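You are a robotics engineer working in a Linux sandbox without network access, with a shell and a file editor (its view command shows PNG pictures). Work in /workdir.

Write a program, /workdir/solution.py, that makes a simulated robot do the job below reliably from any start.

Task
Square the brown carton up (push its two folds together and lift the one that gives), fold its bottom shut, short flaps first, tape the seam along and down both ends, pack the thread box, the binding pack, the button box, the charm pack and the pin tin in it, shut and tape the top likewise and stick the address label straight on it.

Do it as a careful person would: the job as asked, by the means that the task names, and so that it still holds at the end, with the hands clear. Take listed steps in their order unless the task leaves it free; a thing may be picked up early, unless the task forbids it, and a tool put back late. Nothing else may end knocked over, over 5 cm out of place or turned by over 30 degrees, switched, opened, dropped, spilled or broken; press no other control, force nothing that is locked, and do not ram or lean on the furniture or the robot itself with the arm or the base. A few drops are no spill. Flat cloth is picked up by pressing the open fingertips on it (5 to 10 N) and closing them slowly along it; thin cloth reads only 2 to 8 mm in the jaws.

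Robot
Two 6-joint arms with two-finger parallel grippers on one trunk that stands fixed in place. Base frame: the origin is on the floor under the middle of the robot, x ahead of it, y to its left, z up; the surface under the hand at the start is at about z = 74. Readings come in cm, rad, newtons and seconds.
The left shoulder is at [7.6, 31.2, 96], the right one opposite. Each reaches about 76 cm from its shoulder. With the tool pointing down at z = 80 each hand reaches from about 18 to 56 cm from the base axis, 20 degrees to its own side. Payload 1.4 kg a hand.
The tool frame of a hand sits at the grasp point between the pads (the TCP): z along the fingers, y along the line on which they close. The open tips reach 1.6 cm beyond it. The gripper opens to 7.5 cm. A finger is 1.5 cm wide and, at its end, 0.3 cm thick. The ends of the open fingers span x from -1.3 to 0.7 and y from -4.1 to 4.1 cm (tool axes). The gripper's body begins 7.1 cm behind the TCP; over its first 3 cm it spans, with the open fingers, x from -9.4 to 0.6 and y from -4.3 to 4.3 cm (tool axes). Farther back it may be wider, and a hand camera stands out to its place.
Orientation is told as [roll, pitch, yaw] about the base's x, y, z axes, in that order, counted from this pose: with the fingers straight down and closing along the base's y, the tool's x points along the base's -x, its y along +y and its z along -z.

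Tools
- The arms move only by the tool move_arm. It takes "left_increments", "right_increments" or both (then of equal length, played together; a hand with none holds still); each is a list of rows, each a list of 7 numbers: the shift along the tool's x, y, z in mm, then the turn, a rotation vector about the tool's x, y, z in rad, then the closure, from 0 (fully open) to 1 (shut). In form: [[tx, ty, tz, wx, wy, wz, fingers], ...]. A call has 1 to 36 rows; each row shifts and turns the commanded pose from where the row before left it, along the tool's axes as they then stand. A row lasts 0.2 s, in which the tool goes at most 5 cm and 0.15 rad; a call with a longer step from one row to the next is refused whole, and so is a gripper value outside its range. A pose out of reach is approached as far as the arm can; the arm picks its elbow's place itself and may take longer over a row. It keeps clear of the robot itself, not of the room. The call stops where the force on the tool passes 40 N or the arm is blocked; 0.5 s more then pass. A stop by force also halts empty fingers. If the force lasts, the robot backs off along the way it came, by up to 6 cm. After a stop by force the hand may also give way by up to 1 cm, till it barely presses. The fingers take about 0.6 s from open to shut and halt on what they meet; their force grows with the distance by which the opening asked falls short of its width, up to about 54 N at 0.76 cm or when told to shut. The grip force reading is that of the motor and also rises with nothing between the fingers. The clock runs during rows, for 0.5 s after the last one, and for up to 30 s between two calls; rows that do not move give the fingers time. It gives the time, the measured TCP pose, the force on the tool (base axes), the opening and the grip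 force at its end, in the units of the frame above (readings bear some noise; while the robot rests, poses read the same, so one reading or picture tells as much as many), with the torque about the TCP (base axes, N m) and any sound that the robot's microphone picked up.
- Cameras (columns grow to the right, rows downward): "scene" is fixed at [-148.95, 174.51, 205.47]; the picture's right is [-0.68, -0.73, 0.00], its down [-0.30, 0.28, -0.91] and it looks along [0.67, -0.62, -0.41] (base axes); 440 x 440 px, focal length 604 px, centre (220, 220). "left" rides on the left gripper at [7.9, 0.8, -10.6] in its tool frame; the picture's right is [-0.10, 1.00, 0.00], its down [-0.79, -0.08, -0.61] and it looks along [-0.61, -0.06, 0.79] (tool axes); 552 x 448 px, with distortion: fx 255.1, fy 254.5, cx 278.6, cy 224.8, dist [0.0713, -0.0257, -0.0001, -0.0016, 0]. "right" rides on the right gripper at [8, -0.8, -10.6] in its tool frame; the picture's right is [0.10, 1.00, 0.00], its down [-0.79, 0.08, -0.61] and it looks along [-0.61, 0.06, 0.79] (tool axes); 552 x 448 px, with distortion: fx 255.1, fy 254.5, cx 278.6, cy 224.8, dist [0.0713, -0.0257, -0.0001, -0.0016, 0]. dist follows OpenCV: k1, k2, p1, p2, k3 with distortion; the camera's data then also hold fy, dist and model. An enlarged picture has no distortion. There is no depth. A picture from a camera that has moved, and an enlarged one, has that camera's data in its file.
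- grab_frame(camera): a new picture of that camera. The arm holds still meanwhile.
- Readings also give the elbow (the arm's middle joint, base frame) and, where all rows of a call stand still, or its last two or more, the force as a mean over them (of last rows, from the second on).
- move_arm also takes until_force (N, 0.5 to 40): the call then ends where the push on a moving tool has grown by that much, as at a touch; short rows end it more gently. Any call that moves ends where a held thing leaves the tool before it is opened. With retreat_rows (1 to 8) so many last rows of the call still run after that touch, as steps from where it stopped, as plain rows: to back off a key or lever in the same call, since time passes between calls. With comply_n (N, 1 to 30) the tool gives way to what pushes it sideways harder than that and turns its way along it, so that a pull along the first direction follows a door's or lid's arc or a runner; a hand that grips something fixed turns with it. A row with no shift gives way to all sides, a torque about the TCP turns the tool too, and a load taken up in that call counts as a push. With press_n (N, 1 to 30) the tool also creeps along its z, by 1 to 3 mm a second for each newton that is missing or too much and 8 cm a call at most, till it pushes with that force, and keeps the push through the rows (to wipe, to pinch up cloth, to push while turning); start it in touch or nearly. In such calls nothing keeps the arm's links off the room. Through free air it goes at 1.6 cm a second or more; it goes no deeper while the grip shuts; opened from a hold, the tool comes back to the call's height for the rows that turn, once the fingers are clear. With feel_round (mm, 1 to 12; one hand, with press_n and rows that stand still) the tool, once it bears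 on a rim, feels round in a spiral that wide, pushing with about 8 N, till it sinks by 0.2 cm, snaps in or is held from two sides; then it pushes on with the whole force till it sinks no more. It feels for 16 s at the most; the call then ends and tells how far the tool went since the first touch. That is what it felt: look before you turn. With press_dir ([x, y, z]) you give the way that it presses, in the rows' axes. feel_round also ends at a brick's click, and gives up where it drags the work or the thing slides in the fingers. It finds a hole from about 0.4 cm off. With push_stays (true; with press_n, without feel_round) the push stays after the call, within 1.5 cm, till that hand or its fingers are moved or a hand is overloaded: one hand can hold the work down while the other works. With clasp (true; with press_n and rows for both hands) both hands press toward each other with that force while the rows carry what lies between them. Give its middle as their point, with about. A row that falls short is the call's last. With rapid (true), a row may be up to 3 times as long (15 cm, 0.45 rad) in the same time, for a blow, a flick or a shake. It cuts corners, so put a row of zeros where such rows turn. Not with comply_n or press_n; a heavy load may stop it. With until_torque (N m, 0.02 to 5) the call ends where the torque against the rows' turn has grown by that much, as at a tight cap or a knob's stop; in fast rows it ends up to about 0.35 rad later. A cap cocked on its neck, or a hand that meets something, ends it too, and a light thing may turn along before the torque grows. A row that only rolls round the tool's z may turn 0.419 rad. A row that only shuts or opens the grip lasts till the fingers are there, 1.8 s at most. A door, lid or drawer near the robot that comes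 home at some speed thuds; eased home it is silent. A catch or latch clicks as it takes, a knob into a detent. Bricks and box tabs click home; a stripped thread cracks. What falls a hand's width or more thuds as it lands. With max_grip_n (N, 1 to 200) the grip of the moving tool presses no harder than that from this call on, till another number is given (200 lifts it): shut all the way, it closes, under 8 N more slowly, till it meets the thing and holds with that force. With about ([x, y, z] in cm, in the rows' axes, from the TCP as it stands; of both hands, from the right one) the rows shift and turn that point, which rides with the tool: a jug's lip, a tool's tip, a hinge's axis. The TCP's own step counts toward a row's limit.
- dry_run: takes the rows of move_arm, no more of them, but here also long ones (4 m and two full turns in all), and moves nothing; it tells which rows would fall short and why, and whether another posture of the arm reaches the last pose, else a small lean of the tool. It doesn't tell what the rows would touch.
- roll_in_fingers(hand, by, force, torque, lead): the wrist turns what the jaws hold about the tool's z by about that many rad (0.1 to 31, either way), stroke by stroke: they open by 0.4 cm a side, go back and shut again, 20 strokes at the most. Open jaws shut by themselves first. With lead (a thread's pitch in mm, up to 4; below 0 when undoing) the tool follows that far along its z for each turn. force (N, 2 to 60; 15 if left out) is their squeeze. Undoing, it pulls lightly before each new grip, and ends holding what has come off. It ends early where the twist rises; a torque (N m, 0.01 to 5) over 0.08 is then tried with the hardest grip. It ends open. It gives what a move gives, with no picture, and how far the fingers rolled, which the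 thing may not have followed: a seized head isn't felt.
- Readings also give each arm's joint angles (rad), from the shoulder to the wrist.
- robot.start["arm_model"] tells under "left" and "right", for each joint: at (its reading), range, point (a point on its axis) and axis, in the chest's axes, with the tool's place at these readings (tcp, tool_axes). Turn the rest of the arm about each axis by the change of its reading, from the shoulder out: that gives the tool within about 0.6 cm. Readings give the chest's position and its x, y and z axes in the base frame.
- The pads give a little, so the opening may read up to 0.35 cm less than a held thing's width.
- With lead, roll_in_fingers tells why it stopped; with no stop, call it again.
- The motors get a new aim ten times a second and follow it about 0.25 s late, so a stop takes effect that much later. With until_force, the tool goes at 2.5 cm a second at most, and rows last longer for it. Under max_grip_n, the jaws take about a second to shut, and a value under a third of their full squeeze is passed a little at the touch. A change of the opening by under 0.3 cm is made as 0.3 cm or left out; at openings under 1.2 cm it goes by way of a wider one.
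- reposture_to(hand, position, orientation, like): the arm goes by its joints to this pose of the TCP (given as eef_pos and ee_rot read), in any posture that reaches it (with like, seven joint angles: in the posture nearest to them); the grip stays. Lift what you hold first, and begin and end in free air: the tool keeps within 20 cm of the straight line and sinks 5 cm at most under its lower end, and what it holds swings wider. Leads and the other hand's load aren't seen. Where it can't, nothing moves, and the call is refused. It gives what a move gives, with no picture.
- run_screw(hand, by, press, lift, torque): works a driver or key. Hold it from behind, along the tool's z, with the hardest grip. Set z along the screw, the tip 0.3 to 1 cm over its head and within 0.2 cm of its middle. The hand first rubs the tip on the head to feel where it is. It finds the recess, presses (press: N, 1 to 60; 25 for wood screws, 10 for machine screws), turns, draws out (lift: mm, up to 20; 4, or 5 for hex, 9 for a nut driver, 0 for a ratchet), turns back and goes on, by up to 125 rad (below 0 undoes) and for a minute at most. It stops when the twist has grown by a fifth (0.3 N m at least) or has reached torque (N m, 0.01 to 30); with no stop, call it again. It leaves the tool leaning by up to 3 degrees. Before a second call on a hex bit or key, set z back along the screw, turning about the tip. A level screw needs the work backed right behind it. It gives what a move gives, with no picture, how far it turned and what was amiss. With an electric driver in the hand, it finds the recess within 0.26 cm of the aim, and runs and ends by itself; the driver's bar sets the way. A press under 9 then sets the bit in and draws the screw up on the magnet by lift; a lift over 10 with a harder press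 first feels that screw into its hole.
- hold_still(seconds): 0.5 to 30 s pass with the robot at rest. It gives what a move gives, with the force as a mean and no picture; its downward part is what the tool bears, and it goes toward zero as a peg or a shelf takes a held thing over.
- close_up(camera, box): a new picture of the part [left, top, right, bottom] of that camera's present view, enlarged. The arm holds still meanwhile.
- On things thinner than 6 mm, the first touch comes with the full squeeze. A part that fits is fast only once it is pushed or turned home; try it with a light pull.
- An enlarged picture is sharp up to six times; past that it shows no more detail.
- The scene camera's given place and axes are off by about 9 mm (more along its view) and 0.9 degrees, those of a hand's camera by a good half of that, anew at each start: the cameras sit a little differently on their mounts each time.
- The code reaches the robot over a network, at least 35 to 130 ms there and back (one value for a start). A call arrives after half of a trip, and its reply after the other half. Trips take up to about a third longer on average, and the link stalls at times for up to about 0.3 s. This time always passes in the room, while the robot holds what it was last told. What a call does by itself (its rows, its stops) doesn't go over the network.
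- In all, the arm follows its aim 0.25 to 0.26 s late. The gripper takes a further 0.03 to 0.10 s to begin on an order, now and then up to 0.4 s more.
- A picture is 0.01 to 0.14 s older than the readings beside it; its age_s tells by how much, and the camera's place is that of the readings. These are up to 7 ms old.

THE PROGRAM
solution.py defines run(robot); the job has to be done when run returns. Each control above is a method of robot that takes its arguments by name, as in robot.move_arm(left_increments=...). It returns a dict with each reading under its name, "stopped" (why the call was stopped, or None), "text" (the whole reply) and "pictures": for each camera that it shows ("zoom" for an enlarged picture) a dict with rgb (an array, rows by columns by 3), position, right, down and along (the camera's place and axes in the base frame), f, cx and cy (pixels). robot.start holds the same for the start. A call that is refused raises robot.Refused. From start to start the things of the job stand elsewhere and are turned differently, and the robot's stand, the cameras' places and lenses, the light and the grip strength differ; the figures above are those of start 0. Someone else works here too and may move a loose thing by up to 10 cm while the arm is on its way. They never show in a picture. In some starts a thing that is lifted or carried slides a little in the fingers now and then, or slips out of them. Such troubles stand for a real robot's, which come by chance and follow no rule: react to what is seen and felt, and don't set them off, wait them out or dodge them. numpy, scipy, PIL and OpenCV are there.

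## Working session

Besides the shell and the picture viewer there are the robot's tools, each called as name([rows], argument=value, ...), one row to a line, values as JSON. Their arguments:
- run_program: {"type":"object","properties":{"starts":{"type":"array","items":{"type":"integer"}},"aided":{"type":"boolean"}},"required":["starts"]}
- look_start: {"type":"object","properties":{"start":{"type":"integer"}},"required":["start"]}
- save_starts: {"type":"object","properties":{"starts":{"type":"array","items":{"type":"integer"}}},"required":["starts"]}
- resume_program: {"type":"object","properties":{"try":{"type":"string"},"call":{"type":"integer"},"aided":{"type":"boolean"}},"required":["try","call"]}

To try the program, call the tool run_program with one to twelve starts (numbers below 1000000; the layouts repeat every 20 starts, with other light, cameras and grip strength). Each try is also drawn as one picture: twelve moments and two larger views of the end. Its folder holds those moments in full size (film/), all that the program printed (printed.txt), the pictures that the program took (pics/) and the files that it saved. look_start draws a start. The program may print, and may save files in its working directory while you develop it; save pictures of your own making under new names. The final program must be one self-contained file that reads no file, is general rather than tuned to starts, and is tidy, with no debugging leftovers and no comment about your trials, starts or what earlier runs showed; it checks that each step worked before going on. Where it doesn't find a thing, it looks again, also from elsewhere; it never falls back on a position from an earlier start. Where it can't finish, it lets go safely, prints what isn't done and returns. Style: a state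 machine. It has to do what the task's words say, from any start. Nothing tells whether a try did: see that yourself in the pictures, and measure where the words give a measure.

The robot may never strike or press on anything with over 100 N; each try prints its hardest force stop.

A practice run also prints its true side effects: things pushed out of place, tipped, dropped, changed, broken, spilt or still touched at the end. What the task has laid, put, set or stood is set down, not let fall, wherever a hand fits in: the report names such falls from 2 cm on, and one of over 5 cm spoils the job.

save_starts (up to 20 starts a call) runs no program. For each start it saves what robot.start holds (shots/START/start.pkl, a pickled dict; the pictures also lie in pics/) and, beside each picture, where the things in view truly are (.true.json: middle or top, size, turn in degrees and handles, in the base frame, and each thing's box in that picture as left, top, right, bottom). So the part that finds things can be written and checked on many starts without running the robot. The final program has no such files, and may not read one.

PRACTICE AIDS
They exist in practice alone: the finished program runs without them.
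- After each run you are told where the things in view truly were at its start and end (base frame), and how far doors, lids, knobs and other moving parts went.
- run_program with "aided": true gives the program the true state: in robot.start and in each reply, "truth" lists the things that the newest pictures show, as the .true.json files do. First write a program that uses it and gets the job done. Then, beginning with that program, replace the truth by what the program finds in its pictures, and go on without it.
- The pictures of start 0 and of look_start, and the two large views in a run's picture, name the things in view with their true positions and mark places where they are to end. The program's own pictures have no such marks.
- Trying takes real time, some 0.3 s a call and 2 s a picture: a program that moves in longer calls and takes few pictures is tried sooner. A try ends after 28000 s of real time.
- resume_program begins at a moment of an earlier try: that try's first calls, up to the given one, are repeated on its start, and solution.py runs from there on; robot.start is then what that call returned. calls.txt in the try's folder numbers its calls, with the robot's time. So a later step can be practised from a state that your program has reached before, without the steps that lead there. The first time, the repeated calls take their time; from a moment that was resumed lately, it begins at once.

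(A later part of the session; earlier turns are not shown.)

```bash
cd /workdir && cat src/30_view.py src/40_rig.py
```

```text
# ---------------------------------------------------------------- pictures

# The materials' hues as logarithms of red to green and blue to green, in white light.
MAT_TONE = np.array([-0.29, 0.0, -0.15])
PALETTE = (("mat", -0.29, -0.15), ("mat", -0.14, -0.2), ("card", 0.22, -0.28), ("wood", 0.12, -0.16),
           ("tape", 0.42, -0.62), ("red", 0.7, -0.02), ("red", 1.1, 0.05), ("pink", 0.42, 0.22),
           ("yellow", 0.08, -0.5), ("yellow", 0.18, -0.95), ("green", -0.45, -0.48), ("blue", -0.35, 0.45),
           ("grey", 0.0, 0.0))


class View:
    """A picture with the camera that took it."""

    def __init__(self, picture):
        self.rgb = np.ascontiguousarray(picture["rgb"])
        axes = nearest_rotation(np.array([picture["right"], picture["down"], picture["along"]], float).T)
        self.told = pose(picture["position"], axes)
        self.camera = self.told
        self.focal = np.array([picture["f"], picture.get("fy", picture["f"])], float)
        self.centre = np.array([picture["cx"], picture["cy"]], float) - 0.5
        self.distortion = np.array(picture.get("dist", np.zeros(5)), float)
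        self.size = np.array(self.rgb.shape[1::-1])

    @property
    def eye(self):
        return self.camera[:3, 3]

    def in_tool(self, error):
        """The camera's pose in its tool's frame, given the turn and shift by which its mount is off."""
        return pose(self.mounted[:3, 3] + error[3:], turn(error[:3]) @ self.mounted[:3, :3])

    def own_rays(self, pixels):
        """Directions of pixels in the camera's axes."""
        points = ((np.asarray(pixels, float) - self.centre) / self.focal).reshape(-1, 1, 2)
        plain = cv2.undistortPointsIter(points, np.eye(3), self.distortion, None, None, (3, 20, 1e-6))[:, 0]
        return np.c_[plain, np.ones(len(plain))]

    def on_level(self, pixels, height):
        """Where pixels meet a level plane."""
        rays = self.own_rays(pixels) @ self.camera[:3, :3].T
        return self.eye + rays * ((height - self.eye[2]) / np.minimum(rays[:, 2:], -1e-3))

    def project(self, points):
        local = (np.asarray(points, float) - self.eye) @ self.camera[:3, :3]
        depth = np.maximum(local[..., 2], 1e-3)
        x, y = local[..., 0] / depth, local[..., 1] / depth
        k1, k2, p1, p2, _ = self.distortion
        r2 = np.minimum(x * x + y * y, 2.5)
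        radial = 1 + k1 * r2 + k2 * r2 * r2
        bent = np.stack([x * radial + 2 * p1 * x * y + p2 * (r2 + 2 * x * x),
                         y * radial + p1 * (r2 + 2 * y * y) + 2 * p2 * x * y], -1)
        return np.clip(bent * self.focal + self.centre, -1e4, 1e4)

    def sample(self, image, pixels):
        pixels = np.asarray(pixels, np.float32)
        rows = pixels.reshape(-1, pixels.shape[-2], 2)
        values = cv2.remap(image, rows[..., 0], rows[..., 1], cv2.INTER_LINEAR)
        return values.reshape(pixels.shape[:-1] + image.shape[2:])

    @cached_property
    def tones(self):
        """Hue, and brightness compared with the mat's, free of the camera's colour cast."""
        logs = np.log((cv2.GaussianBlur(self.rgb.astype(np.float32), (0, 0), 0.8) + 12) / (self.arm.mat_colour + 12))
        red, green, blue = cv2.split(logs + MAT_TONE)
        return np.dstack([red - green, blue - green, logs.mean(2)]).astype(np.float32)

    def share(self, colours):
        """How far each pixel has one of the colours, which come with their weights."""
        squares = np.array([(self.tones[..., 0] - u) ** 2 + (self.tones[..., 1] - v) ** 2 for _, u, v in PALETTE])
        likeness = np.exp((squares.min(0) - squares) / 0.012)
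        likeness /= likeness.sum(0)
        total = np.tensordot([colours.get(name, 0.0) for name, _, _ in PALETTE], likeness, 1)
        light = np.clip((self.tones[..., 2] + 0.15) / 0.4, 0, 1)
        total += colours.get("white", 0.0) * light * likeness[-1]
        total += colours.get("light green", 0.0) * np.clip(self.tones[..., 2] / 0.25 - 0.4, 0, 1) * likeness[:2].sum(0)
        return total.astype(np.float32)

    @cached_property
    def clear(self):
        """Mask of what the camera's own hand does not hide."""
        mask = np.ones(self.rgb.shape[:2], np.float32)
        inner = self.opening / 2
        finger = np.array([(0.7, inner, TIP), (0.7, inner + 0.4, TIP), (-1.3, inner, TIP), (0.6, inner + 2.4, -4.4),
                           (0.6, inner + 2.4, -6.5), (-9, inner, -5.8), (0.6, inner, -6.5)])
        palm = np.array(list(product((0.6, -9.4), (-4.6, 4.6), (-6.7, -10))))
        for corners in (finger, finger * (1, -1, 1), palm):
            pixels = self.project(apply(self.camera @ inverse(self.in_tool(self.arm.mount)), corners))
            cv2.fillConvexPoly(mask, cv2.convexHull(pixels.astype(np.int32)), 0)
        return cv2.erode(mask, np.ones((7, 7), np.uint8), borderValue=0)

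    def mat(self):
        """Mask of the green mat."""
        r, g, b = cv2.split(cv2.GaussianBlur(self.rgb.astype(np.float32), (0, 0), 1.5) + 4)
        green = ((g > 1.12 * r) & (b > 0.62 * g) & (b < 1.1 * g) & (g > 25)).astype(np.uint8)
        return cv2.morphologyEx(green, cv2.MORPH_CLOSE, np.ones((5, 5), np.uint8))

    def grid_ridges(self):
        """Rays to points on the mat's lines, and the normals of the planes through those lines."""
        grey = np.log(self.rgb[..., 0].astype(float) + self.rgb[..., 1] + 10)
        gx, gy, xx, xy, yy = (ndimage.gaussian_filter(grey, 1.3, order=order)
                              for order in ((0, 1), (1, 0), (0, 2), (1, 1), (2, 0)))
        root = np.hypot((xx - yy) / 2, xy)
        across, lengthwise = root - (xx + yy) / 2, root + (xx + yy) / 2
        angle = 0.5 * np.arctan2(2 * xy, xx - yy)
        step = (gy * np.cos(angle) - gx * np.sin(angle)) / np.maximum(across, 1e-9)
        inside = cv2.erode(self.mat(), np.ones((7, 7), np.uint8), borderValue=0) > 0
        keep = inside & (across > 0.007) & (np.abs(step) < 0.55) & (np.abs(lengthwise) < 0.35 * across)
        if keep.sum() < 300:
            return None
        rows, columns = np.nonzero(keep)
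        along = np.c_[np.cos(angle[keep]), np.sin(angle[keep])]
        pixels = np.c_[columns, rows] + step[keep, None] * along[:, ::-1] * (-1, 1)
        rays = self.own_rays(pixels)
        return rays, unit(np.cross(rays, self.own_rays(pixels + along)))


def fit_grid(ridges, guess, focal, yaw=None, span=2.5):
    """The camera's axes and place in the frame of the mat's grid (x and y up to whole squares)."""
    rays, normals = ridges
    steep = unit(rays @ guess[:3, :3].T)[:, 2] < -0.35
    rays, normals = rays[steep], normals[steep]
    if len(rays) < 300:
        return None
    if yaw is None:
        seen = normals @ guess[:3, :3].T
        yaw = np.angle(np.exp(4j * np.arctan2(seen[:, 0], -seen[:, 1])).sum()) / 4
    axes = turn(-yaw * Z) @ guess[:3, :3]
    for scale in (0.15, 0.1, 0.06, 0.05, 0.04, 0.04):
        seen = normals @ axes.T
        family = (np.abs(seen[:, 1]) >= np.abs(seen[:, 0])).astype(int)
        lines = np.eye(3)[1 - family]
        error = (seen * lines).sum(1)
        slope = np.cross(seen, lines)
        weighted = slope / (1 + (error[:, None] / scale) ** 2) ** 2
        axes = turn(-np.linalg.solve(weighted.T @ slope + 0.5 * np.eye(3), weighted.T @ error)) @ axes
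    rays, family = rays[np.abs(error) < 0.12], family[np.abs(error) < 0.12]
    across = np.eye(3)[family]
    seen = rays @ axes.T
    reach = (seen * across).sum(1) / -seen[:, 2]
    heights = guess[2, 3] - TABLE + np.arange(-span, span, 0.05)
    waves = np.exp(2j * np.pi / SQUARE * np.outer(heights, reach)) / (1 + unit(seen)[:, 2] ** -4)
    waves = waves @ across[:, :2]
    best = np.abs(waves).sum(1).argmax()
    place = np.r_[-np.angle(waves[best]) / (2 * np.pi) * SQUARE, heights[best]]
    for scale in (3, 2, 1.5, 1, 1, 0.7, 0.5, 0.5, 0.5):
        seen = rays @ axes.T
        reach = (seen * across).sum(1) / -seen[:, 2]
        gradient = place[2] * (across + np.outer(reach, Z)) / -seen[:, 2:]
        pixel = np.linalg.norm((gradient @ axes)[:, :2], axis=1) / focal + 1e-9
        error = wrap(place[family] + place[2] * reach, SQUARE) / pixel
        slope = np.c_[across[:, :2], reach, np.cross(seen, gradient)] / pixel[:, None]
        clear = SQUARE / pixel > 7
        weighted = slope * (clear / (1 + (error / scale) ** 2) ** 2)[:, None]
        normal = weighted.T @ slope + 1e-3 * np.eye(6)
        step = -np.linalg.solve(normal, weighted.T @ error)
        place, axes = place + step[:3], turn(step[3:]) @ axes
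    good = clear & (np.abs(error) < 0.7)
    spread = np.sqrt(np.diag(np.linalg.inv(normal)))
    if min(np.bincount(family[good], minlength=2)) < 120 or good.sum() < 0.68 * clear.sum():
        return None
    if spread[:3].max() > 0.05:
        return None
    return pose(place, axes), yaw


class Calibration:
    """Finds the arms' errors, and the mat's pose, from sightings of its grid."""

    SPREAD = np.r_[np.radians([0.4, 0.4, 0.5, 2.0, 2.5, 3.5]),          # joints
                   np.radians([0.45, 0.45, 0.45]), 0.45, 0.3, 0.5,      # camera mount
                   np.radians([0.15, 0.3, 0.01]), 1.0, 0.25, 0.25]      # seat
    NOISE = np.array([0.004, 0.004, 0.0025, 0.07, 0.07, 0.07])

    def __init__(self, arms):
        self.arms = arms
        self.sightings = []
        self.mat = None                # yaw and the two phases of the grid
        self.settled = False

    @staticmethod
    def camera(view):
        arm = view.arm
        return arm.chain(view.angles + arm.offsets + view.sag)[0] @ view.unread @ view.in_tool(arm.mount)

    def place(self, arm, view):
        """Gives a hand's picture its best camera pose."""
        chain = arm.chain(arm.angles)
        view.arm, view.angles, view.sag, view.opening = arm, arm.angles, arm.sag(*chain), arm.opening
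        view.unread = inverse(chain[0]) @ arm.seat @ arm.read
        view.mounted = inverse(arm.read) @ view.told
        self.sight_grid(view)
        self.refresh(view)

    def sight_grid(self, view):
        view.grid, guess, ridges = None, self.camera(view), view.grid_ridges()
        tilts = [(0, 0)] if self.settled else [(0, 0), (3, 0), (-3, 0), (0, 3), (0, -3)]
        for tilt in tilts if ridges else []:
            tilted = pose(guess[:3, 3], turn(np.radians([*tilt, 0])) @ guess[:3, :3])
            yaw = self.mat[0] if self.mat is not None else None
            found = fit_grid(ridges, tilted, view.focal[0], yaw, 0.6 if self.settled else 2.5)
            if found:
                view.grid = found[0]
                if self.mat is None:
                    self.mat = np.array([found[1], 0.0, 0.0])
                break

    def miss(self, view):
        """Turn and shift by which a sighting of the grid differs from the camera's reckoned pose."""
        frame, camera = turn(self.mat[0] * Z), self.camera(view)
        shift = view.grid[:3, 3] - (camera[:3, 3] - (40, 0, TABLE)) @ frame
        shift[:2] = wrap(shift[:2] - self.mat[1:], SQUARE)
        return np.r_[turn_vector(frame @ view.grid[:3, :3] @ camera[:3, :3].T), frame @ shift]

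    def refresh(self, view):
        view.camera = self.camera(view)
        if self.settled and view.grid is not None:
            miss = self.miss(view)
            if np.abs(miss / self.NOISE).max() < 8:
                view.camera = pose(view.eye + miss[3:], turn(miss[:3]) @ view.camera[:3, :3])

    def fit(self, used=np.ones(6)):
        """Fits the errors to the sightings; returns which of these agree with the result."""
        spread = np.tile(self.SPREAD, 2)

        def residuals(values):
            self.mat = values[:3].copy()
            for arm, errors in zip(self.arms, values[3:].reshape(2, -1)):
                arm.adjust(errors.copy())
            return np.r_[values[3:] / spread, np.ravel([self.miss(view) / self.NOISE * used for view in self.sightings])]

        best = least_squares(residuals, np.r_[self.mat, self.arms[0].errors, self.arms[1].errors], loss="soft_l1",
                             f_scale=2.5, x_scale=np.r_[0.01, 0.3, 0.3, spread], ftol=1e-3, max_nfev=12).x
        return np.abs(residuals(best)[len(spread):]).reshape(-1, 6).max(1) < 4

    def reseat(self, arm, shift):
        arm.adjust(arm.errors + np.r_[np.zeros(15), shift, 0])

    def lock_on(self, arm):
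        """Shifts an arm's camera mount and seat so that all its sightings fall on the grid's squares."""
        views = [view for view in self.sightings if view.arm is arm]
        shifts = np.array([self.miss(view)[3:5] for view in views])
        tools = np.array([(self.camera(view) @ inverse(view.mounted))[:2, :2] for view in views])
        changes = np.array(list(product(np.arange(-1.2, 1.3, 0.2), repeat=2)))
        waves = np.exp(2j * np.pi / SQUARE * (shifts - np.einsum("vij,cj->cvi", tools, changes))).sum(1)
        best = (np.abs(waves).sum(1) - 0.3 * (changes ** 2).sum(1)).argmax()
        arm.adjust(arm.errors + np.r_[np.zeros(9), changes[best], np.zeros(7)])
        self.reseat(arm, np.angle(waves[best]) * SQUARE / (2 * np.pi))

    def squares_apart(self, views):
        """By how many squares the left arm's map of the bare mat lies off the right arm's."""
        step, maps = SQUARE / 4, []
        points = np.stack(np.meshgrid(np.arange(18, 66, step), np.arange(-50, 30, step), TABLE + 0.5, indexing="ij"), -1)
        for arm in self.arms:
            votes = Sight([view for view in views if view.arm is arm], {"mat": 1.0}).votes(points[:, :, 0])
            maps.append(np.array(np.gradient(ndimage.gaussian_filter(votes.sum(0) / (np.abs(votes).sum(0) + 0.1), 1))))
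        return np.array(max(product((0, -1, 1), repeat=2),
                            key=lambda apart: (maps[0] * np.roll(maps[1], 4 * np.array(apart), (1, 2))).sum()))

    def settle(self, views):
        """Works the errors out from scratch; tells whether enough sightings of each arm agree."""
        for arm in self.arms:
            arm.adjust(np.zeros(18))
        for least in (2, 5):
            self.sightings = [view for view in views if view.grid is not None]
            if min(sum(view.arm is arm for view in self.sightings) for arm in self.arms) < least:
                return False
            self.mat[:] = self.mat[0] - np.median([self.miss(view)[2] for view in self.sightings]), 0, 0
            self.fit(np.array([1, 1, 1, 0, 0, 1]))
            for view in views if least == 2 else []:
                if view.grid is None:
                    self.sight_grid(view)
        for arm in self.arms:
            arm.mat_colour = np.median(np.vstack([view.rgb[view.mat() > 0] for view in views if view.arm is arm]), 0)
            self.lock_on(arm)
        for view in views:
            self.refresh(view)
        self.reseat(self.arms[0], -SQUARE * self.squares_apart(views))
        common = (self.arms[0].errors[15:17] + self.arms[1].errors[15:17]) / 2
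        self.mat[1:] += common
        for arm in self.arms:
            self.reseat(arm, -common)
        agreeing = [view.arm for view, agrees in zip(self.sightings, self.fit()) if agrees]
        self.settled = min(agreeing.count(arm) for arm in self.arms) >= 5 and len(agreeing) > 0.7 * len(self.sightings)
        for view in views:
            self.refresh(view)
        return self.settled

# ---------------------------------------------------------------- moving

class Way:
    """A waypoint: tool pose, opening of the jaws (None: as it is), and the push of the tool's working point."""

    def __init__(self, tool, opening=None, push=(0, 0, 0), point=FINGERTIP):
        self.tool, self.opening, self.push, self.point = tool, opening, np.asarray(push, float), point


def heard(reply, sound):
    return any(line.startswith("heard") and sound in line for line in reply["text"].split("\n"))


def rest_pose(arm):
    return pose((30, 48 * arm.side, 98), hand_axes(0, 10, 0))


class Rig:
    """Both arms and the cameras, in true coordinates."""

    def __init__(self, robot):
        self.robot = robot
        self.left, self.right = self.arms = Arm("left", robot.start), Arm("right", robot.start)
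        self.calibration = Calibration(self.arms)
        self.things = {}               # the blocks that cover each thing on the table
        self.random = np.random.default_rng(0)

    def take(self, reply):
        for arm in self.arms:
            arm.take(reply)
        return reply

    def rows(self, arm, ways, counts):
        """The rows that lead an arm through its waypoints, and the state after each."""
        rows, states = [], []
        command, goal, push, closure = arm.command, arm.goal, arm.push, arm.closure
        for way, count in zip(ways, counts):
            target = closure if way.opening is None else float(np.clip(1 - way.opening / JAW, 0, 1))
            for share in np.arange(1, count + 1) / count:
                tool, pushing = between(goal, way.tool, share, way.point), mix(push, way.push, share)
                aimed = arm.aim(tool, pushing, way.point)
                distance, angle = gap(command, aimed)
                if distance > 4.9 or angle > 0.148:
                    aimed = between(command, aimed, min(4.9 / (distance + 1e-9), 0.148 / (angle + 1e-9)))
                step = inverse(command) @ aimed
                fingers = closure + share * (target - closure)
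                rows.append([float(v) for v in (*step[:3, 3] * 10, *turn_vector(step[:3, :3]), fingers)])
                command = aimed
                states.append((command, tool, pushing, fingers))
            goal, push, closure = way.tool, way.push, target
        return rows, states

    def move(self, paths, speed=15.0, spin=35.0, rest=0, **options):
        """Leads the arms through their waypoints together, at so many cm and degrees a second."""
        paths = {arm: [w if isinstance(w, Way) else Way(w) for w in (p if isinstance(p, list) else [p])]
                 for arm, p in paths.items()}
        length = max(len(ways) for ways in paths.values())
        counts = np.ones(length, int)
        for arm, ways in paths.items():
            ways += [ways[-1]] * (length - len(ways) + rest)
            goal, aimed = arm.goal, arm.command
            for index, way in enumerate(ways[:length]):
                following = arm.aim(way.tool, way.push, way.point)
                distance, angle = np.maximum(gap(goal, way.tool), gap(aimed, following))
                needed = max(distance / speed, np.degrees(angle) / spin) / 0.2
                counts[index] = max(counts[index], int(np.ceil(needed - 0.05)))
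                goal, aimed = way.tool, following
        counts = [*counts, *[1] * rest]
        plans = {arm: self.rows(arm, ways, counts) for arm, ways in paths.items()}
        total = sum(counts)
        for first in range(0, total, 36):
            last = min(first + 36, total)
            rows = {arm.name + "_increments": plan[0][first:last] for arm, plan in plans.items()}
            reply = self.take(self.robot.move_arm(**rows, **options))
            for arm, plan in plans.items():
                arm.command, arm.goal, arm.push, arm.closure = plan[1][last - 1]
                arm.point = paths[arm][-1].point
            if reply["stopped"] or "out of reach" in reply["text"]:
                for arm in plans:
                    arm.command, arm.goal, arm.push = arm.read, arm.now(), np.zeros(3)
                raise Trouble("an arm was stopped: " + (reply["stopped"] or "out of reach"))
        return reply

    def insist(self, steps, most=6.0, within=0.4, tries=2, level=False, **options):
        """Leads the arms through steps and pushes harder, by so many newtons at most, where they fall behind."""
        extra = {arm: np.zeros(3) for arm in self.arms}
        counted = np.array([1, 1, 0 if level else 1])
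        for step in steps:
            for _ in range(tries):
                self.move({arm: Way(way.tool, way.opening, way.push + extra[arm], way.point)
                           for arm, way in step.items()}, **options)
                for arm in step:
                    more = extra[arm] + 0.8 * arm.effort(arm.miss() * counted) * counted
                    extra[arm] = more / max(1, np.linalg.norm(more) / most)
                if max(np.linalg.norm(arm.miss() * counted) for arm in step) < within:
                    break

    def other(self, arm):
        return self.right if arm is self.left else self.left

    def clearance(self, arm, tool, opening, skip=(), alone=False):
        """How far an arm at a pose stays from the room and, unless it is taken to be alone, from the other arm."""
        spheres = body(arm, tool, opening)
        if spheres is None:
            return -10.0
        blocks = FURNITURE + [b for name, blocks in self.things.items() if name not in skip for b in blocks]
        least = distance_to_blocks(spheres, blocks)
        other = self.other(arm)
        others = None if alone else body(other, other.eased(other.goal, other.point), JAW * (1 - other.closure))
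        return least if others is None else min(least, distance_between(spheres, others) - 1.0)

    def route(self, arm, goal, opening, margin=2.0):
        """Tool poses that lead an arm round everything to a goal, or None."""
        if self.clearance(arm, goal, opening) < -1.0:
            return None
        ends = [arm.goal, goal]
        start, end = (arm.within(arm.solve(tool)[0], 0.03) for tool in ends)
        rooms = [self.clearance(arm, tool, opening) for tool in ends]

        def leg(a, b):
            count = 1 + int(max(np.abs(b - a) * (20, 20, 18, 11, 9, 7)))
            tools = [arm.chain(a + (b - a) * share)[0] for share in np.arange(1, count + 1) / count]
            for index in self.random.permutation(count):
                tool = tools[index]
                near = [max(room, -1.0) - 0.4 + 0.15 * gap(tool, at)[0] for room, at in zip(rooms, ends)]
                if self.clearance(arm, tool, opening) < min(margin, *near):
                    return None
            return tools

        def lifted(tool, spread):
            offset = self.random.normal(size=3) * spread + Z * self.random.uniform(0, 3 * spread)
            angles, room = arm.solve(shifted(tool, offset - tool[:3, 2] * self.random.uniform(0, 2 * spread)))
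            return arm.within(angles, 0.1)

        direct = leg(start, end)
        if direct is not None:
            return direct[:-1] + [goal]
        trees = [[(start, [])], [(end, [])]]
        for attempt in range(240):
            tree, facing = trees[attempt % 2], trees[1 - attempt % 2]
            origin, way = tree[self.random.integers(len(tree)) if attempt % 4 > 1 else 0]
            via = lifted(arm.chain(origin)[0], 2.0 + attempt / 40)
            if attempt > 20 and attempt % 3 == 0:
                via = via + self.random.uniform(0, 0.6) * (arm.home_angles * (0, 1, 1, 1, 1, 0) - via)
            out = leg(origin, via)
            if out is None:
                continue
            tree.append((via, way + out))
            for meeting, rest in sorted(facing, key=lambda node: np.abs(node[0] - via).max())[:3]:
                across = leg(via, meeting)
                if across is not None:
                    tools = way + out + across[:-1] + rest[::-1]
                    return (tools if attempt % 2 == 0 else tools[::-1]) + [goal]
        return None

    def travel(self, arm, way, speed):
        """Takes one arm through free air to a waypoint, if there is a way."""
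        opening = JAW * (1 - arm.closure)
        arm.goal = arm.eased(arm.goal, arm.point)
        if way.opening is not None and way.opening < opening - 0.3:
            self.move({arm: Way(arm.goal, way.opening)}, rest=1)
            opening = way.opening
        tools = self.route(arm, arm.eased(way.tool, way.point), arm.opening if len(arm.cargo) else opening)
        if tools is not None:
            self.move({arm: [Way(tool) for tool in tools[:-1]] + [Way(way.tool, None, way.push, way.point)]},
                      speed=speed, spin=42)
            if way.opening is not None and way.opening > opening + 0.3:
                self.move({arm: way}, rest=1)
        return tools is not None

    def go(self, goals, speed=25.0):
        """Takes the arms to their waypoints one after the other; one that is in the way steps aside."""
        waiting = {arm: way if isinstance(way, Way) else Way(way) for arm, way in goals.items()}
        aside = list(waiting)[1:]
        while waiting:
            done = next((arm for arm, way in waiting.items() if self.travel(arm, way, speed)), None)
            if done is not None:
                del waiting[done]
            elif not aside or not self.travel(aside[0], Way(rest_pose(aside.pop())), speed):
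                raise Trouble("no free way for the %s hand" % next(iter(waiting)).name)

    def grip(self, openings, **options):
        """Sets the jaws and gives them time."""
        ways = {arm: Way(arm.goal, opening, arm.push, arm.point) for arm, opening in openings.items()}
        return self.move(ways, rest=3, **options)

    def wait(self, seconds):
        self.take(self.robot.hold_still(seconds=seconds))

    def look(self, arm):
        view = View(self.robot.grab_frame(camera=arm.name)["pictures"][arm.name])
        self.calibration.place(arm, view)
        return view
```

```bash
cd /workdir && cat src/50_carton.py src/55_sight.py
```

```text
# ---------------------------------------------------------------- the carton's shape

LENGTH, WIDTH, HEIGHT = 23.7, 16.7, 10.1   # outside of the walls
CARD, FLAP = 0.35, 8.0
SHORT_HINGE, LONG_HINGE = 4.7, 5.1         # above the middle of the walls
LID = LONG_HINGE + CARD                    # outer face of the shut flaps, with a little to spare
OUTWARD = np.array([X, -X, Y, -Y])         # the two short walls, then the two long ones
FLAT_SHEAR = 88.0
OPEN, SHUT = (0.0,) * 4, (90.0,) * 4


class Carton:
    """Place and shape of the carton.

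    Its frame lies in the middle of the walls, with x along the long ones and z out of the end that is
    worked on. It lies on the long wall at +y, or stands with that end up. Shear is how far it is from
    square; flaps and under tell how far the flaps of that end and of the other one are bent inward.
    """

    def __init__(self, place, lying, shear=0.0, flaps=OPEN, under=OPEN):
        self.place, self.lying, self.shear = np.array(place, float), lying, shear
        self.flaps, self.under = np.array(flaps, float), np.array(under, float)
        self.depth = LONG_HINGE + (FLAP if self.under[2] < 45 else CARD / 2)
        height = CARD + (WIDTH / 2 - CARD) * np.cos(np.radians(shear)) if lying else self.depth
        self.frame = flat_pose(*self.place[:2], TABLE + height, self.place[2])
        if lying:
            self.frame = self.frame @ pose(axes=about(X, -90))

    def but(self, **changes):
        now = dict(place=self.place, lying=self.lying, shear=self.shear, flaps=self.flaps, under=self.under)
        return Carton(**{**now, **changes})

    def blocks(self):
        """The four walls, the flaps that are worked on, and the other flaps."""
        slant = about(Z, -self.shear)
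        walls, flaps, under = [], [], []
        for index, outward in enumerate(OUTWARD):
            short = index < 2
            normal = slant @ outward if short else outward
            middle = (outward * (LENGTH / 2 - CARD) if short else slant @ outward * (WIDTH / 2 - CARD))
            middle = middle + normal * CARD / 2
            edge = np.array([-normal[1], normal[0], 0])
            span = (WIDTH if short else LENGTH) - 2 * CARD
            walls.append(block(self.frame @ pose(middle, np.array([edge, Z, normal]).T), (span, HEIGHT, CARD)))
            for up, degrees, plates in ((1, self.flaps[index], flaps), (-1, self.under[index], under)):
                cos, sin = np.cos(np.radians(degrees)), np.sin(np.radians(degrees))
                axes = np.array([up * edge, up * cos * Z - sin * normal, cos * normal + up * sin * Z]).T
                hinge = pose(middle + up * Z * (SHORT_HINGE if short else LONG_HINGE), axes)
                plates.append(block(self.frame @ hinge, (span - 0.3, FLAP, CARD), (0, FLAP / 2, 0)))
        return walls + flaps + under

    def near(self, place, distance, degrees):
        return np.hypot(*(self.place - place)[:2]) < distance and abs(self.place[2] - place[2]) < degrees


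# ---------------------------------------------------------------- fitting shapes to pictures

WORK_AREA = ((25, -66), (65, 45))   # corners of the part of the mat where things can lie


@lru_cache(maxsize=None)
def prism(half, sides):
    """A block's faces (normal, distance) and points on its edges, each with the two faces that meet there."""
    angles = np.arange(sides) * 2 * np.pi / sides
    normals = np.vstack([np.c_[np.cos(angles), np.sin(angles), 0 * angles], Z, -Z])
    distances = np.linalg.norm(normals * half, axis=1)
    corners = np.c_[np.cos(angles + np.pi / sides), np.sin(angles + np.pi / sides), 0 * angles]
    corners *= np.array(half) / np.cos(np.pi / sides)
    spacing, up, points, faces = max(0.4, max(half) / 10), half[2] * Z, [], []
    for side, corner in enumerate(corners):
        for start, end, other in ((corner - up, corner + up, (side + 1) % sides),
                                  (corners[side - 1] + up, corner + up, sides),
                                  (corners[side - 1] - up, corner - up, sides + 1)):
            count = int(np.linalg.norm(end - start) / spacing + 0.5)
            points += [mix(start, end, (index + 0.5) / count) for index in range(count)]
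            faces += [(side, other)] * count
    return normals, distances, np.array(points), np.array(faces)


def form(solid):
    return prism(tuple(solid.half), solid.sides)


def outline(blocks):
    return np.vstack([apply(solid.frame, form(solid)[2]) for solid in blocks])


def hidden(eye, points, blocks):
    """Which points lie behind or within a block."""
    covered = np.zeros(len(points), bool)
    for solid in blocks:
        normals, distances = form(solid)[:2]
        back = inverse(solid.frame)
        start = normals @ apply(back, eye) - distances + 0.03
        rates = apply(back, points) @ normals.T - distances + 0.03 - start + 1e-9
        crossings = -start / rates
        enters, leaves = np.where(rates < 0, crossings, 0).max(1), np.where(rates > 0, crossings, 1).min(1)
        covered |= enters < leaves
    return covered


def contour(view, blocks, screens=()):
    """Which points of the outline show as a block's border, their outward normals in the picture,
    and whether they border the whole shape."""
    borders, outward, lengthwise = [], [], []
    for solid in blocks:
        normals, distances, _, faces = form(solid)
        facing = normals @ apply(inverse(solid.frame), view.eye) > distances
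        first, second = normals[faces.T] @ solid.frame[:3, :3].T
        borders.append(facing[faces[:, 0]] != facing[faces[:, 1]])
        outward.append(first + second)
        lengthwise.append(unit(np.cross(first, second)))
    points, outward, lengthwise = outline(blocks), np.vstack(outward), np.vstack(lengthwise)
    shown = np.flatnonzero(np.concatenate(borders) & (view.sample(view.clear, view.project(points)) > 0.99))
    shown = shown[~hidden(view.eye, points[shown], [*blocks, *screens])]
    points = points[shown]
    aside = unit(np.cross(points - view.eye, lengthwise[shown]))
    aside *= np.sign((aside * outward[shown]).sum(1, keepdims=True))
    pixels, beside, ahead = (view.project(points + 0.05 * step) for step in (0, aside, lengthwise[shown]))
    normals = unit((ahead - pixels)[:, ::-1] * (1, -1) + 1e-9)
    normals *= np.sign(((beside - pixels) * normals).sum(1, keepdims=True))
    return shown, normals, ~hidden(view.eye, mix(view.eye, points + 0.3 * aside, 3), blocks)


class Sight:
    """Looks for things of certain colours in a few views."""

    STEPS = np.linspace(-3, 3, 25)

    def __init__(self, views, colours, screens=()):
        self.views, self.screens = views, screens
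        self.shares = [view.share(colours) for view in views]

    def votes(self, points):
        """For each view 1 where a point shows in the colours, -1 where it does not, and 0 where it is out of sight."""
        votes = []
        for view, share in zip(self.views, self.shares):
            pixels = view.project(points)
            votes.append(view.sample(view.clear * (2 * share - 1), pixels))
        return np.array(votes)

    def search(self, blocks, centre, reach, yaws, step, count):
        """Some places (x, y, yaw) where much of a shape shows in the colours and little of the ground round it."""
        skin = []
        for solid in blocks:
            points = form(solid)[2] * (1 - np.minimum(0.5 * step / solid.half, 1))
            chosen = np.random.default_rng(0).integers(len(points), size=40 + 100 // len(blocks) ** 2)
            skin.extend(apply(solid.frame, points[chosen]))
        skin = np.array(skin)
        angles = np.radians(np.arange(0, 360, 6))
        directions = np.c_[np.cos(angles), np.sin(angles), 0 * angles]
        foot = skin[skin[:, 2] < skin[:, 2].min() + 1.5]
        middle = foot.mean(0)
        spokes = (((foot - middle) @ directions.T).max(0) + 2 * step) / np.maximum(directions @ directions.T, 1e-3)
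        ring = middle + directions * spokes.min(1, keepdims=True)
        ring[:, 2] = outline(blocks)[:, 2].min()
        points = np.vstack([skin, ring]) / step
        levels, layer = np.unique(np.round(points[:, 2]), return_inverse=True)
        low, high = np.clip([np.subtract(centre[:2], reach), np.add(centre[:2], reach)], *WORK_AREA)
        size, rim = ((high - low) / step).astype(int) + 1, int(np.linalg.norm(points[:, :2], axis=1).max()) + 2
        ticks = [start + np.arange(-rim, length + rim) * step for start, length in zip(low, size)]
        grid = np.meshgrid(levels * step, *ticks, indexing="ij")
        votes = self.votes(np.stack(grid, -1)[..., [1, 2, 0]])
        filled = votes.sum(0) / (np.abs(votes).sum(0) + 0.5)
        free = np.maximum(-votes.min(0), -filled)
        scores = []
        for yaw in yaws:
            cells = np.round(points @ about(Z, yaw).T).astype(int) + rim
            parts = [(filled if index < len(skin) else free)[level, x:x + size[0], y:y + size[1]]
                     for index, (level, (x, y, _)) in enumerate(zip(layer, cells))]
            scores.append(sum(parts[:len(skin)]) / len(skin) + 0.3 * sum(parts[len(skin):]) / len(ring))
        scores, places = np.array(scores), []
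        for _ in range(count):
            turned, x, y = np.unravel_index(scores.argmax(), scores.shape)
            places.append(np.array([low[0] + x * step, low[1] + y * step, yaws[turned]]))
            scores[max(turned - 2, 0):turned + 3, max(x - 2, 0):x + 3, max(y - 2, 0):y + 3] = -np.inf
        return places

    def filled(self, blocks):
        """How far the inside of a shape shows in the colours, from -1 to 1."""
        points = np.vstack([apply(solid.frame, 0.85 * form(solid)[2]) for solid in blocks])
        votes = self.votes(points) * [~hidden(view.eye, points, self.screens) for view in self.views]
        return votes.sum() / (np.abs(votes).sum() + 0.1 * len(points))

    def edges(self, blocks, scale, only=None):
        """For each view, the edges that lie next to the outer outline or to some chosen points of the outline."""
        points, found = outline(blocks), []
        for view, share in zip(self.views, self.shares):
            shown, normals, outer = contour(view, blocks, self.screens)
            used = outer if only is None else only[shown]
            if not used.any():
                continue
            shown, normals, outer = shown[used], normals[used], outer[used]
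            pixels = view.project(points[shown])
            width = np.maximum(scale * view.focal[0] / np.linalg.norm(points[shown] - view.eye, axis=1), 1.5)
            line = pixels[:, None] + (width[:, None] * self.STEPS)[..., None] * normals[:, None]
            layers = np.dstack([view.tones, share])
            change = view.sample(layers, line + normals[:, None]) - view.sample(layers, line - normals[:, None])
            signal = 1.5 * np.linalg.norm(change[..., :3], axis=2) + outer[:, None] * np.maximum(-change[..., 3], 0)
            signal *= (view.sample(view.clear, line) > 0.99) * np.exp(-self.STEPS ** 2 / 4)
            weights = signal ** 4 + 1e-12
            targets = pixels + (weights @ self.STEPS / weights.sum(1) * width)[:, None] * normals
            found.append((view, shown, normals, targets, 1 - 1 / (1 + (signal.max(1) / 0.3) ** 2), width))
        return found

    def match(self, blocks, scale=0.12, only=None):
        """How many points of the outline show, and the share of them that lie on edges."""
        strengths = np.concatenate([[], *(edge[4] for edge in self.edges(blocks, scale, only))])
        return len(strengths), strengths.sum() / (len(strengths) + 3)

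    def fit(self, shape, values, spread, scales=(0.6, 0.4, 0.3, 0.2, 0.15, 0.1, 0.1), only=None):
        """Changes the values of a shape till its outline lies on the pictures' edges."""
        first, values, spread = np.array(values, float), np.array(values, float), np.array(spread, float)
        for scale in scales:
            nudged = np.array([outline(shape(values + 0.01 * step)) for step in (0 * spread, *np.diag(spread))])
            normal, pull = np.eye(len(values)), (first - values) / spread
            for view, shown, normals, targets, strength, width in self.edges(shape(values), scale, only):
                misses = ((targets - view.project(nudged[:, shown])) * normals).sum(2) / width
                slopes = (misses[0] - misses[1:]) / 0.01
                weighted = slopes * strength / (1 + misses[0] ** 2)
                normal, pull = normal + weighted @ slopes.T, pull + weighted @ misses[0]
            values = values + np.linalg.solve(normal, pull) * spread
        return values


# ---------------------------------------------------------------- finding things

BROWN = {"card": 1.0, "tape": 1.0, "yellow": 0.7, "wood": 0.5}


@dataclass(eq=False)
class Thing:
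    """Something that rests on a level surface: how it looks, and how high its frame lies."""
    name: str
    colours: dict
    shape: list         # the blocks that show in these colours, in its own frame
    level: float
    turns: int          # in how many ways it can be turned without a change

    def blocks(self, frame):
        return [solid._replace(frame=frame @ solid.frame) for solid in self.shape]

    def find(self, views, centre=(0, 0), reach=np.inf, screens=(), ground=0.0):
        """Its frame, or None if the views do not show it clearly."""
        def frame(place):
            return flat_pose(*place[:2], self.level + ground, place[2])

        def blocks(place):
            return self.blocks(frame(place))

        sight, hue = Sight(views, self.colours, screens), Sight(views, dict([*self.colours.items()][:1]), screens)
        radius = np.linalg.norm(outline(self.shape)[:, :2], axis=1).max()
        step = np.clip(radius / 8, 0.5, 1)
        yaws = np.arange(0, 360 / self.turns, np.degrees(1.3 * step / radius))
        places = [sight.fit(blocks, place, (1, 1, 8 if len(yaws) > 2 else 0.01))
                  for place in sight.search(blocks((0, 0, 0)), centre, reach, yaws, step, 4)]
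        places = [place for place in places if hue.filled(blocks(place)) > -0.85]
        if not places:
            return None
        place = max(places, key=lambda place: sight.match(blocks(place))[1] + 0.5 * sight.filled(blocks(place)))
        count, share = sight.match(blocks(place))
        note("   find", self.name, place, count, share, sight.filled(blocks(place)), hue.filled(blocks(place)))
        return frame(place) if count > 30 and share > 0.72 and sight.filled(blocks(place)) > 0.2 else None


def fit_carton(sight, guess, reach, turn_by):
    """The carton that is most like a guess and fits the views, and how well it does."""
    def carton(values):
        return guess.but(place=values[:3], shear=values[3], flaps=values[4:])

    def blocks(values):
        return carton(values).blocks()

    yaws = guess.place[2] + np.arange(-turn_by, turn_by + 1, 4)
    found = sight.search(guess.but(place=(0, 0, 0)).blocks(), guess.place, reach, yaws, 1.0, 2)
    spread = (1.5, 1.5, 6, 0.02 if guess.shear > 80 else 6, *[0.01] * 4)
    fits = [sight.fit(blocks, np.r_[place, guess.shear, guess.flaps], spread, (1.2, 0.9, 0.7, 0.5, 0.35, 0.25, 0.15))
            for place in (*found, guess.place)]
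    values = max(fits, key=lambda values: sight.match(blocks(values))[1])
    owner = np.concatenate([[index] * len(form(solid)[2]) for index, solid in enumerate(guess.blocks())])
    if not guess.lying and guess.flaps[2] < 80:
        for flap in (2, 3, 0, 1):
            def merit(degrees):
                count, share = sight.match(blocks(np.where(np.arange(8) == 4 + flap, degrees, values)), 0.2, owner == 4 + flap)
                return (count * share + 4) / (count + 10) - 0.0015 * abs(degrees - guess.flaps[flap])
            values[4 + flap] = max(np.arange(-9, 112, 4), key=merit)
        spread = (*spread[:4], 3, 3, 3, 3)
    values = sight.fit(blocks, values, spread, (0.2, 0.12, 0.1), owner >= 0)
    return carton(values), sight.match(blocks(values))
```

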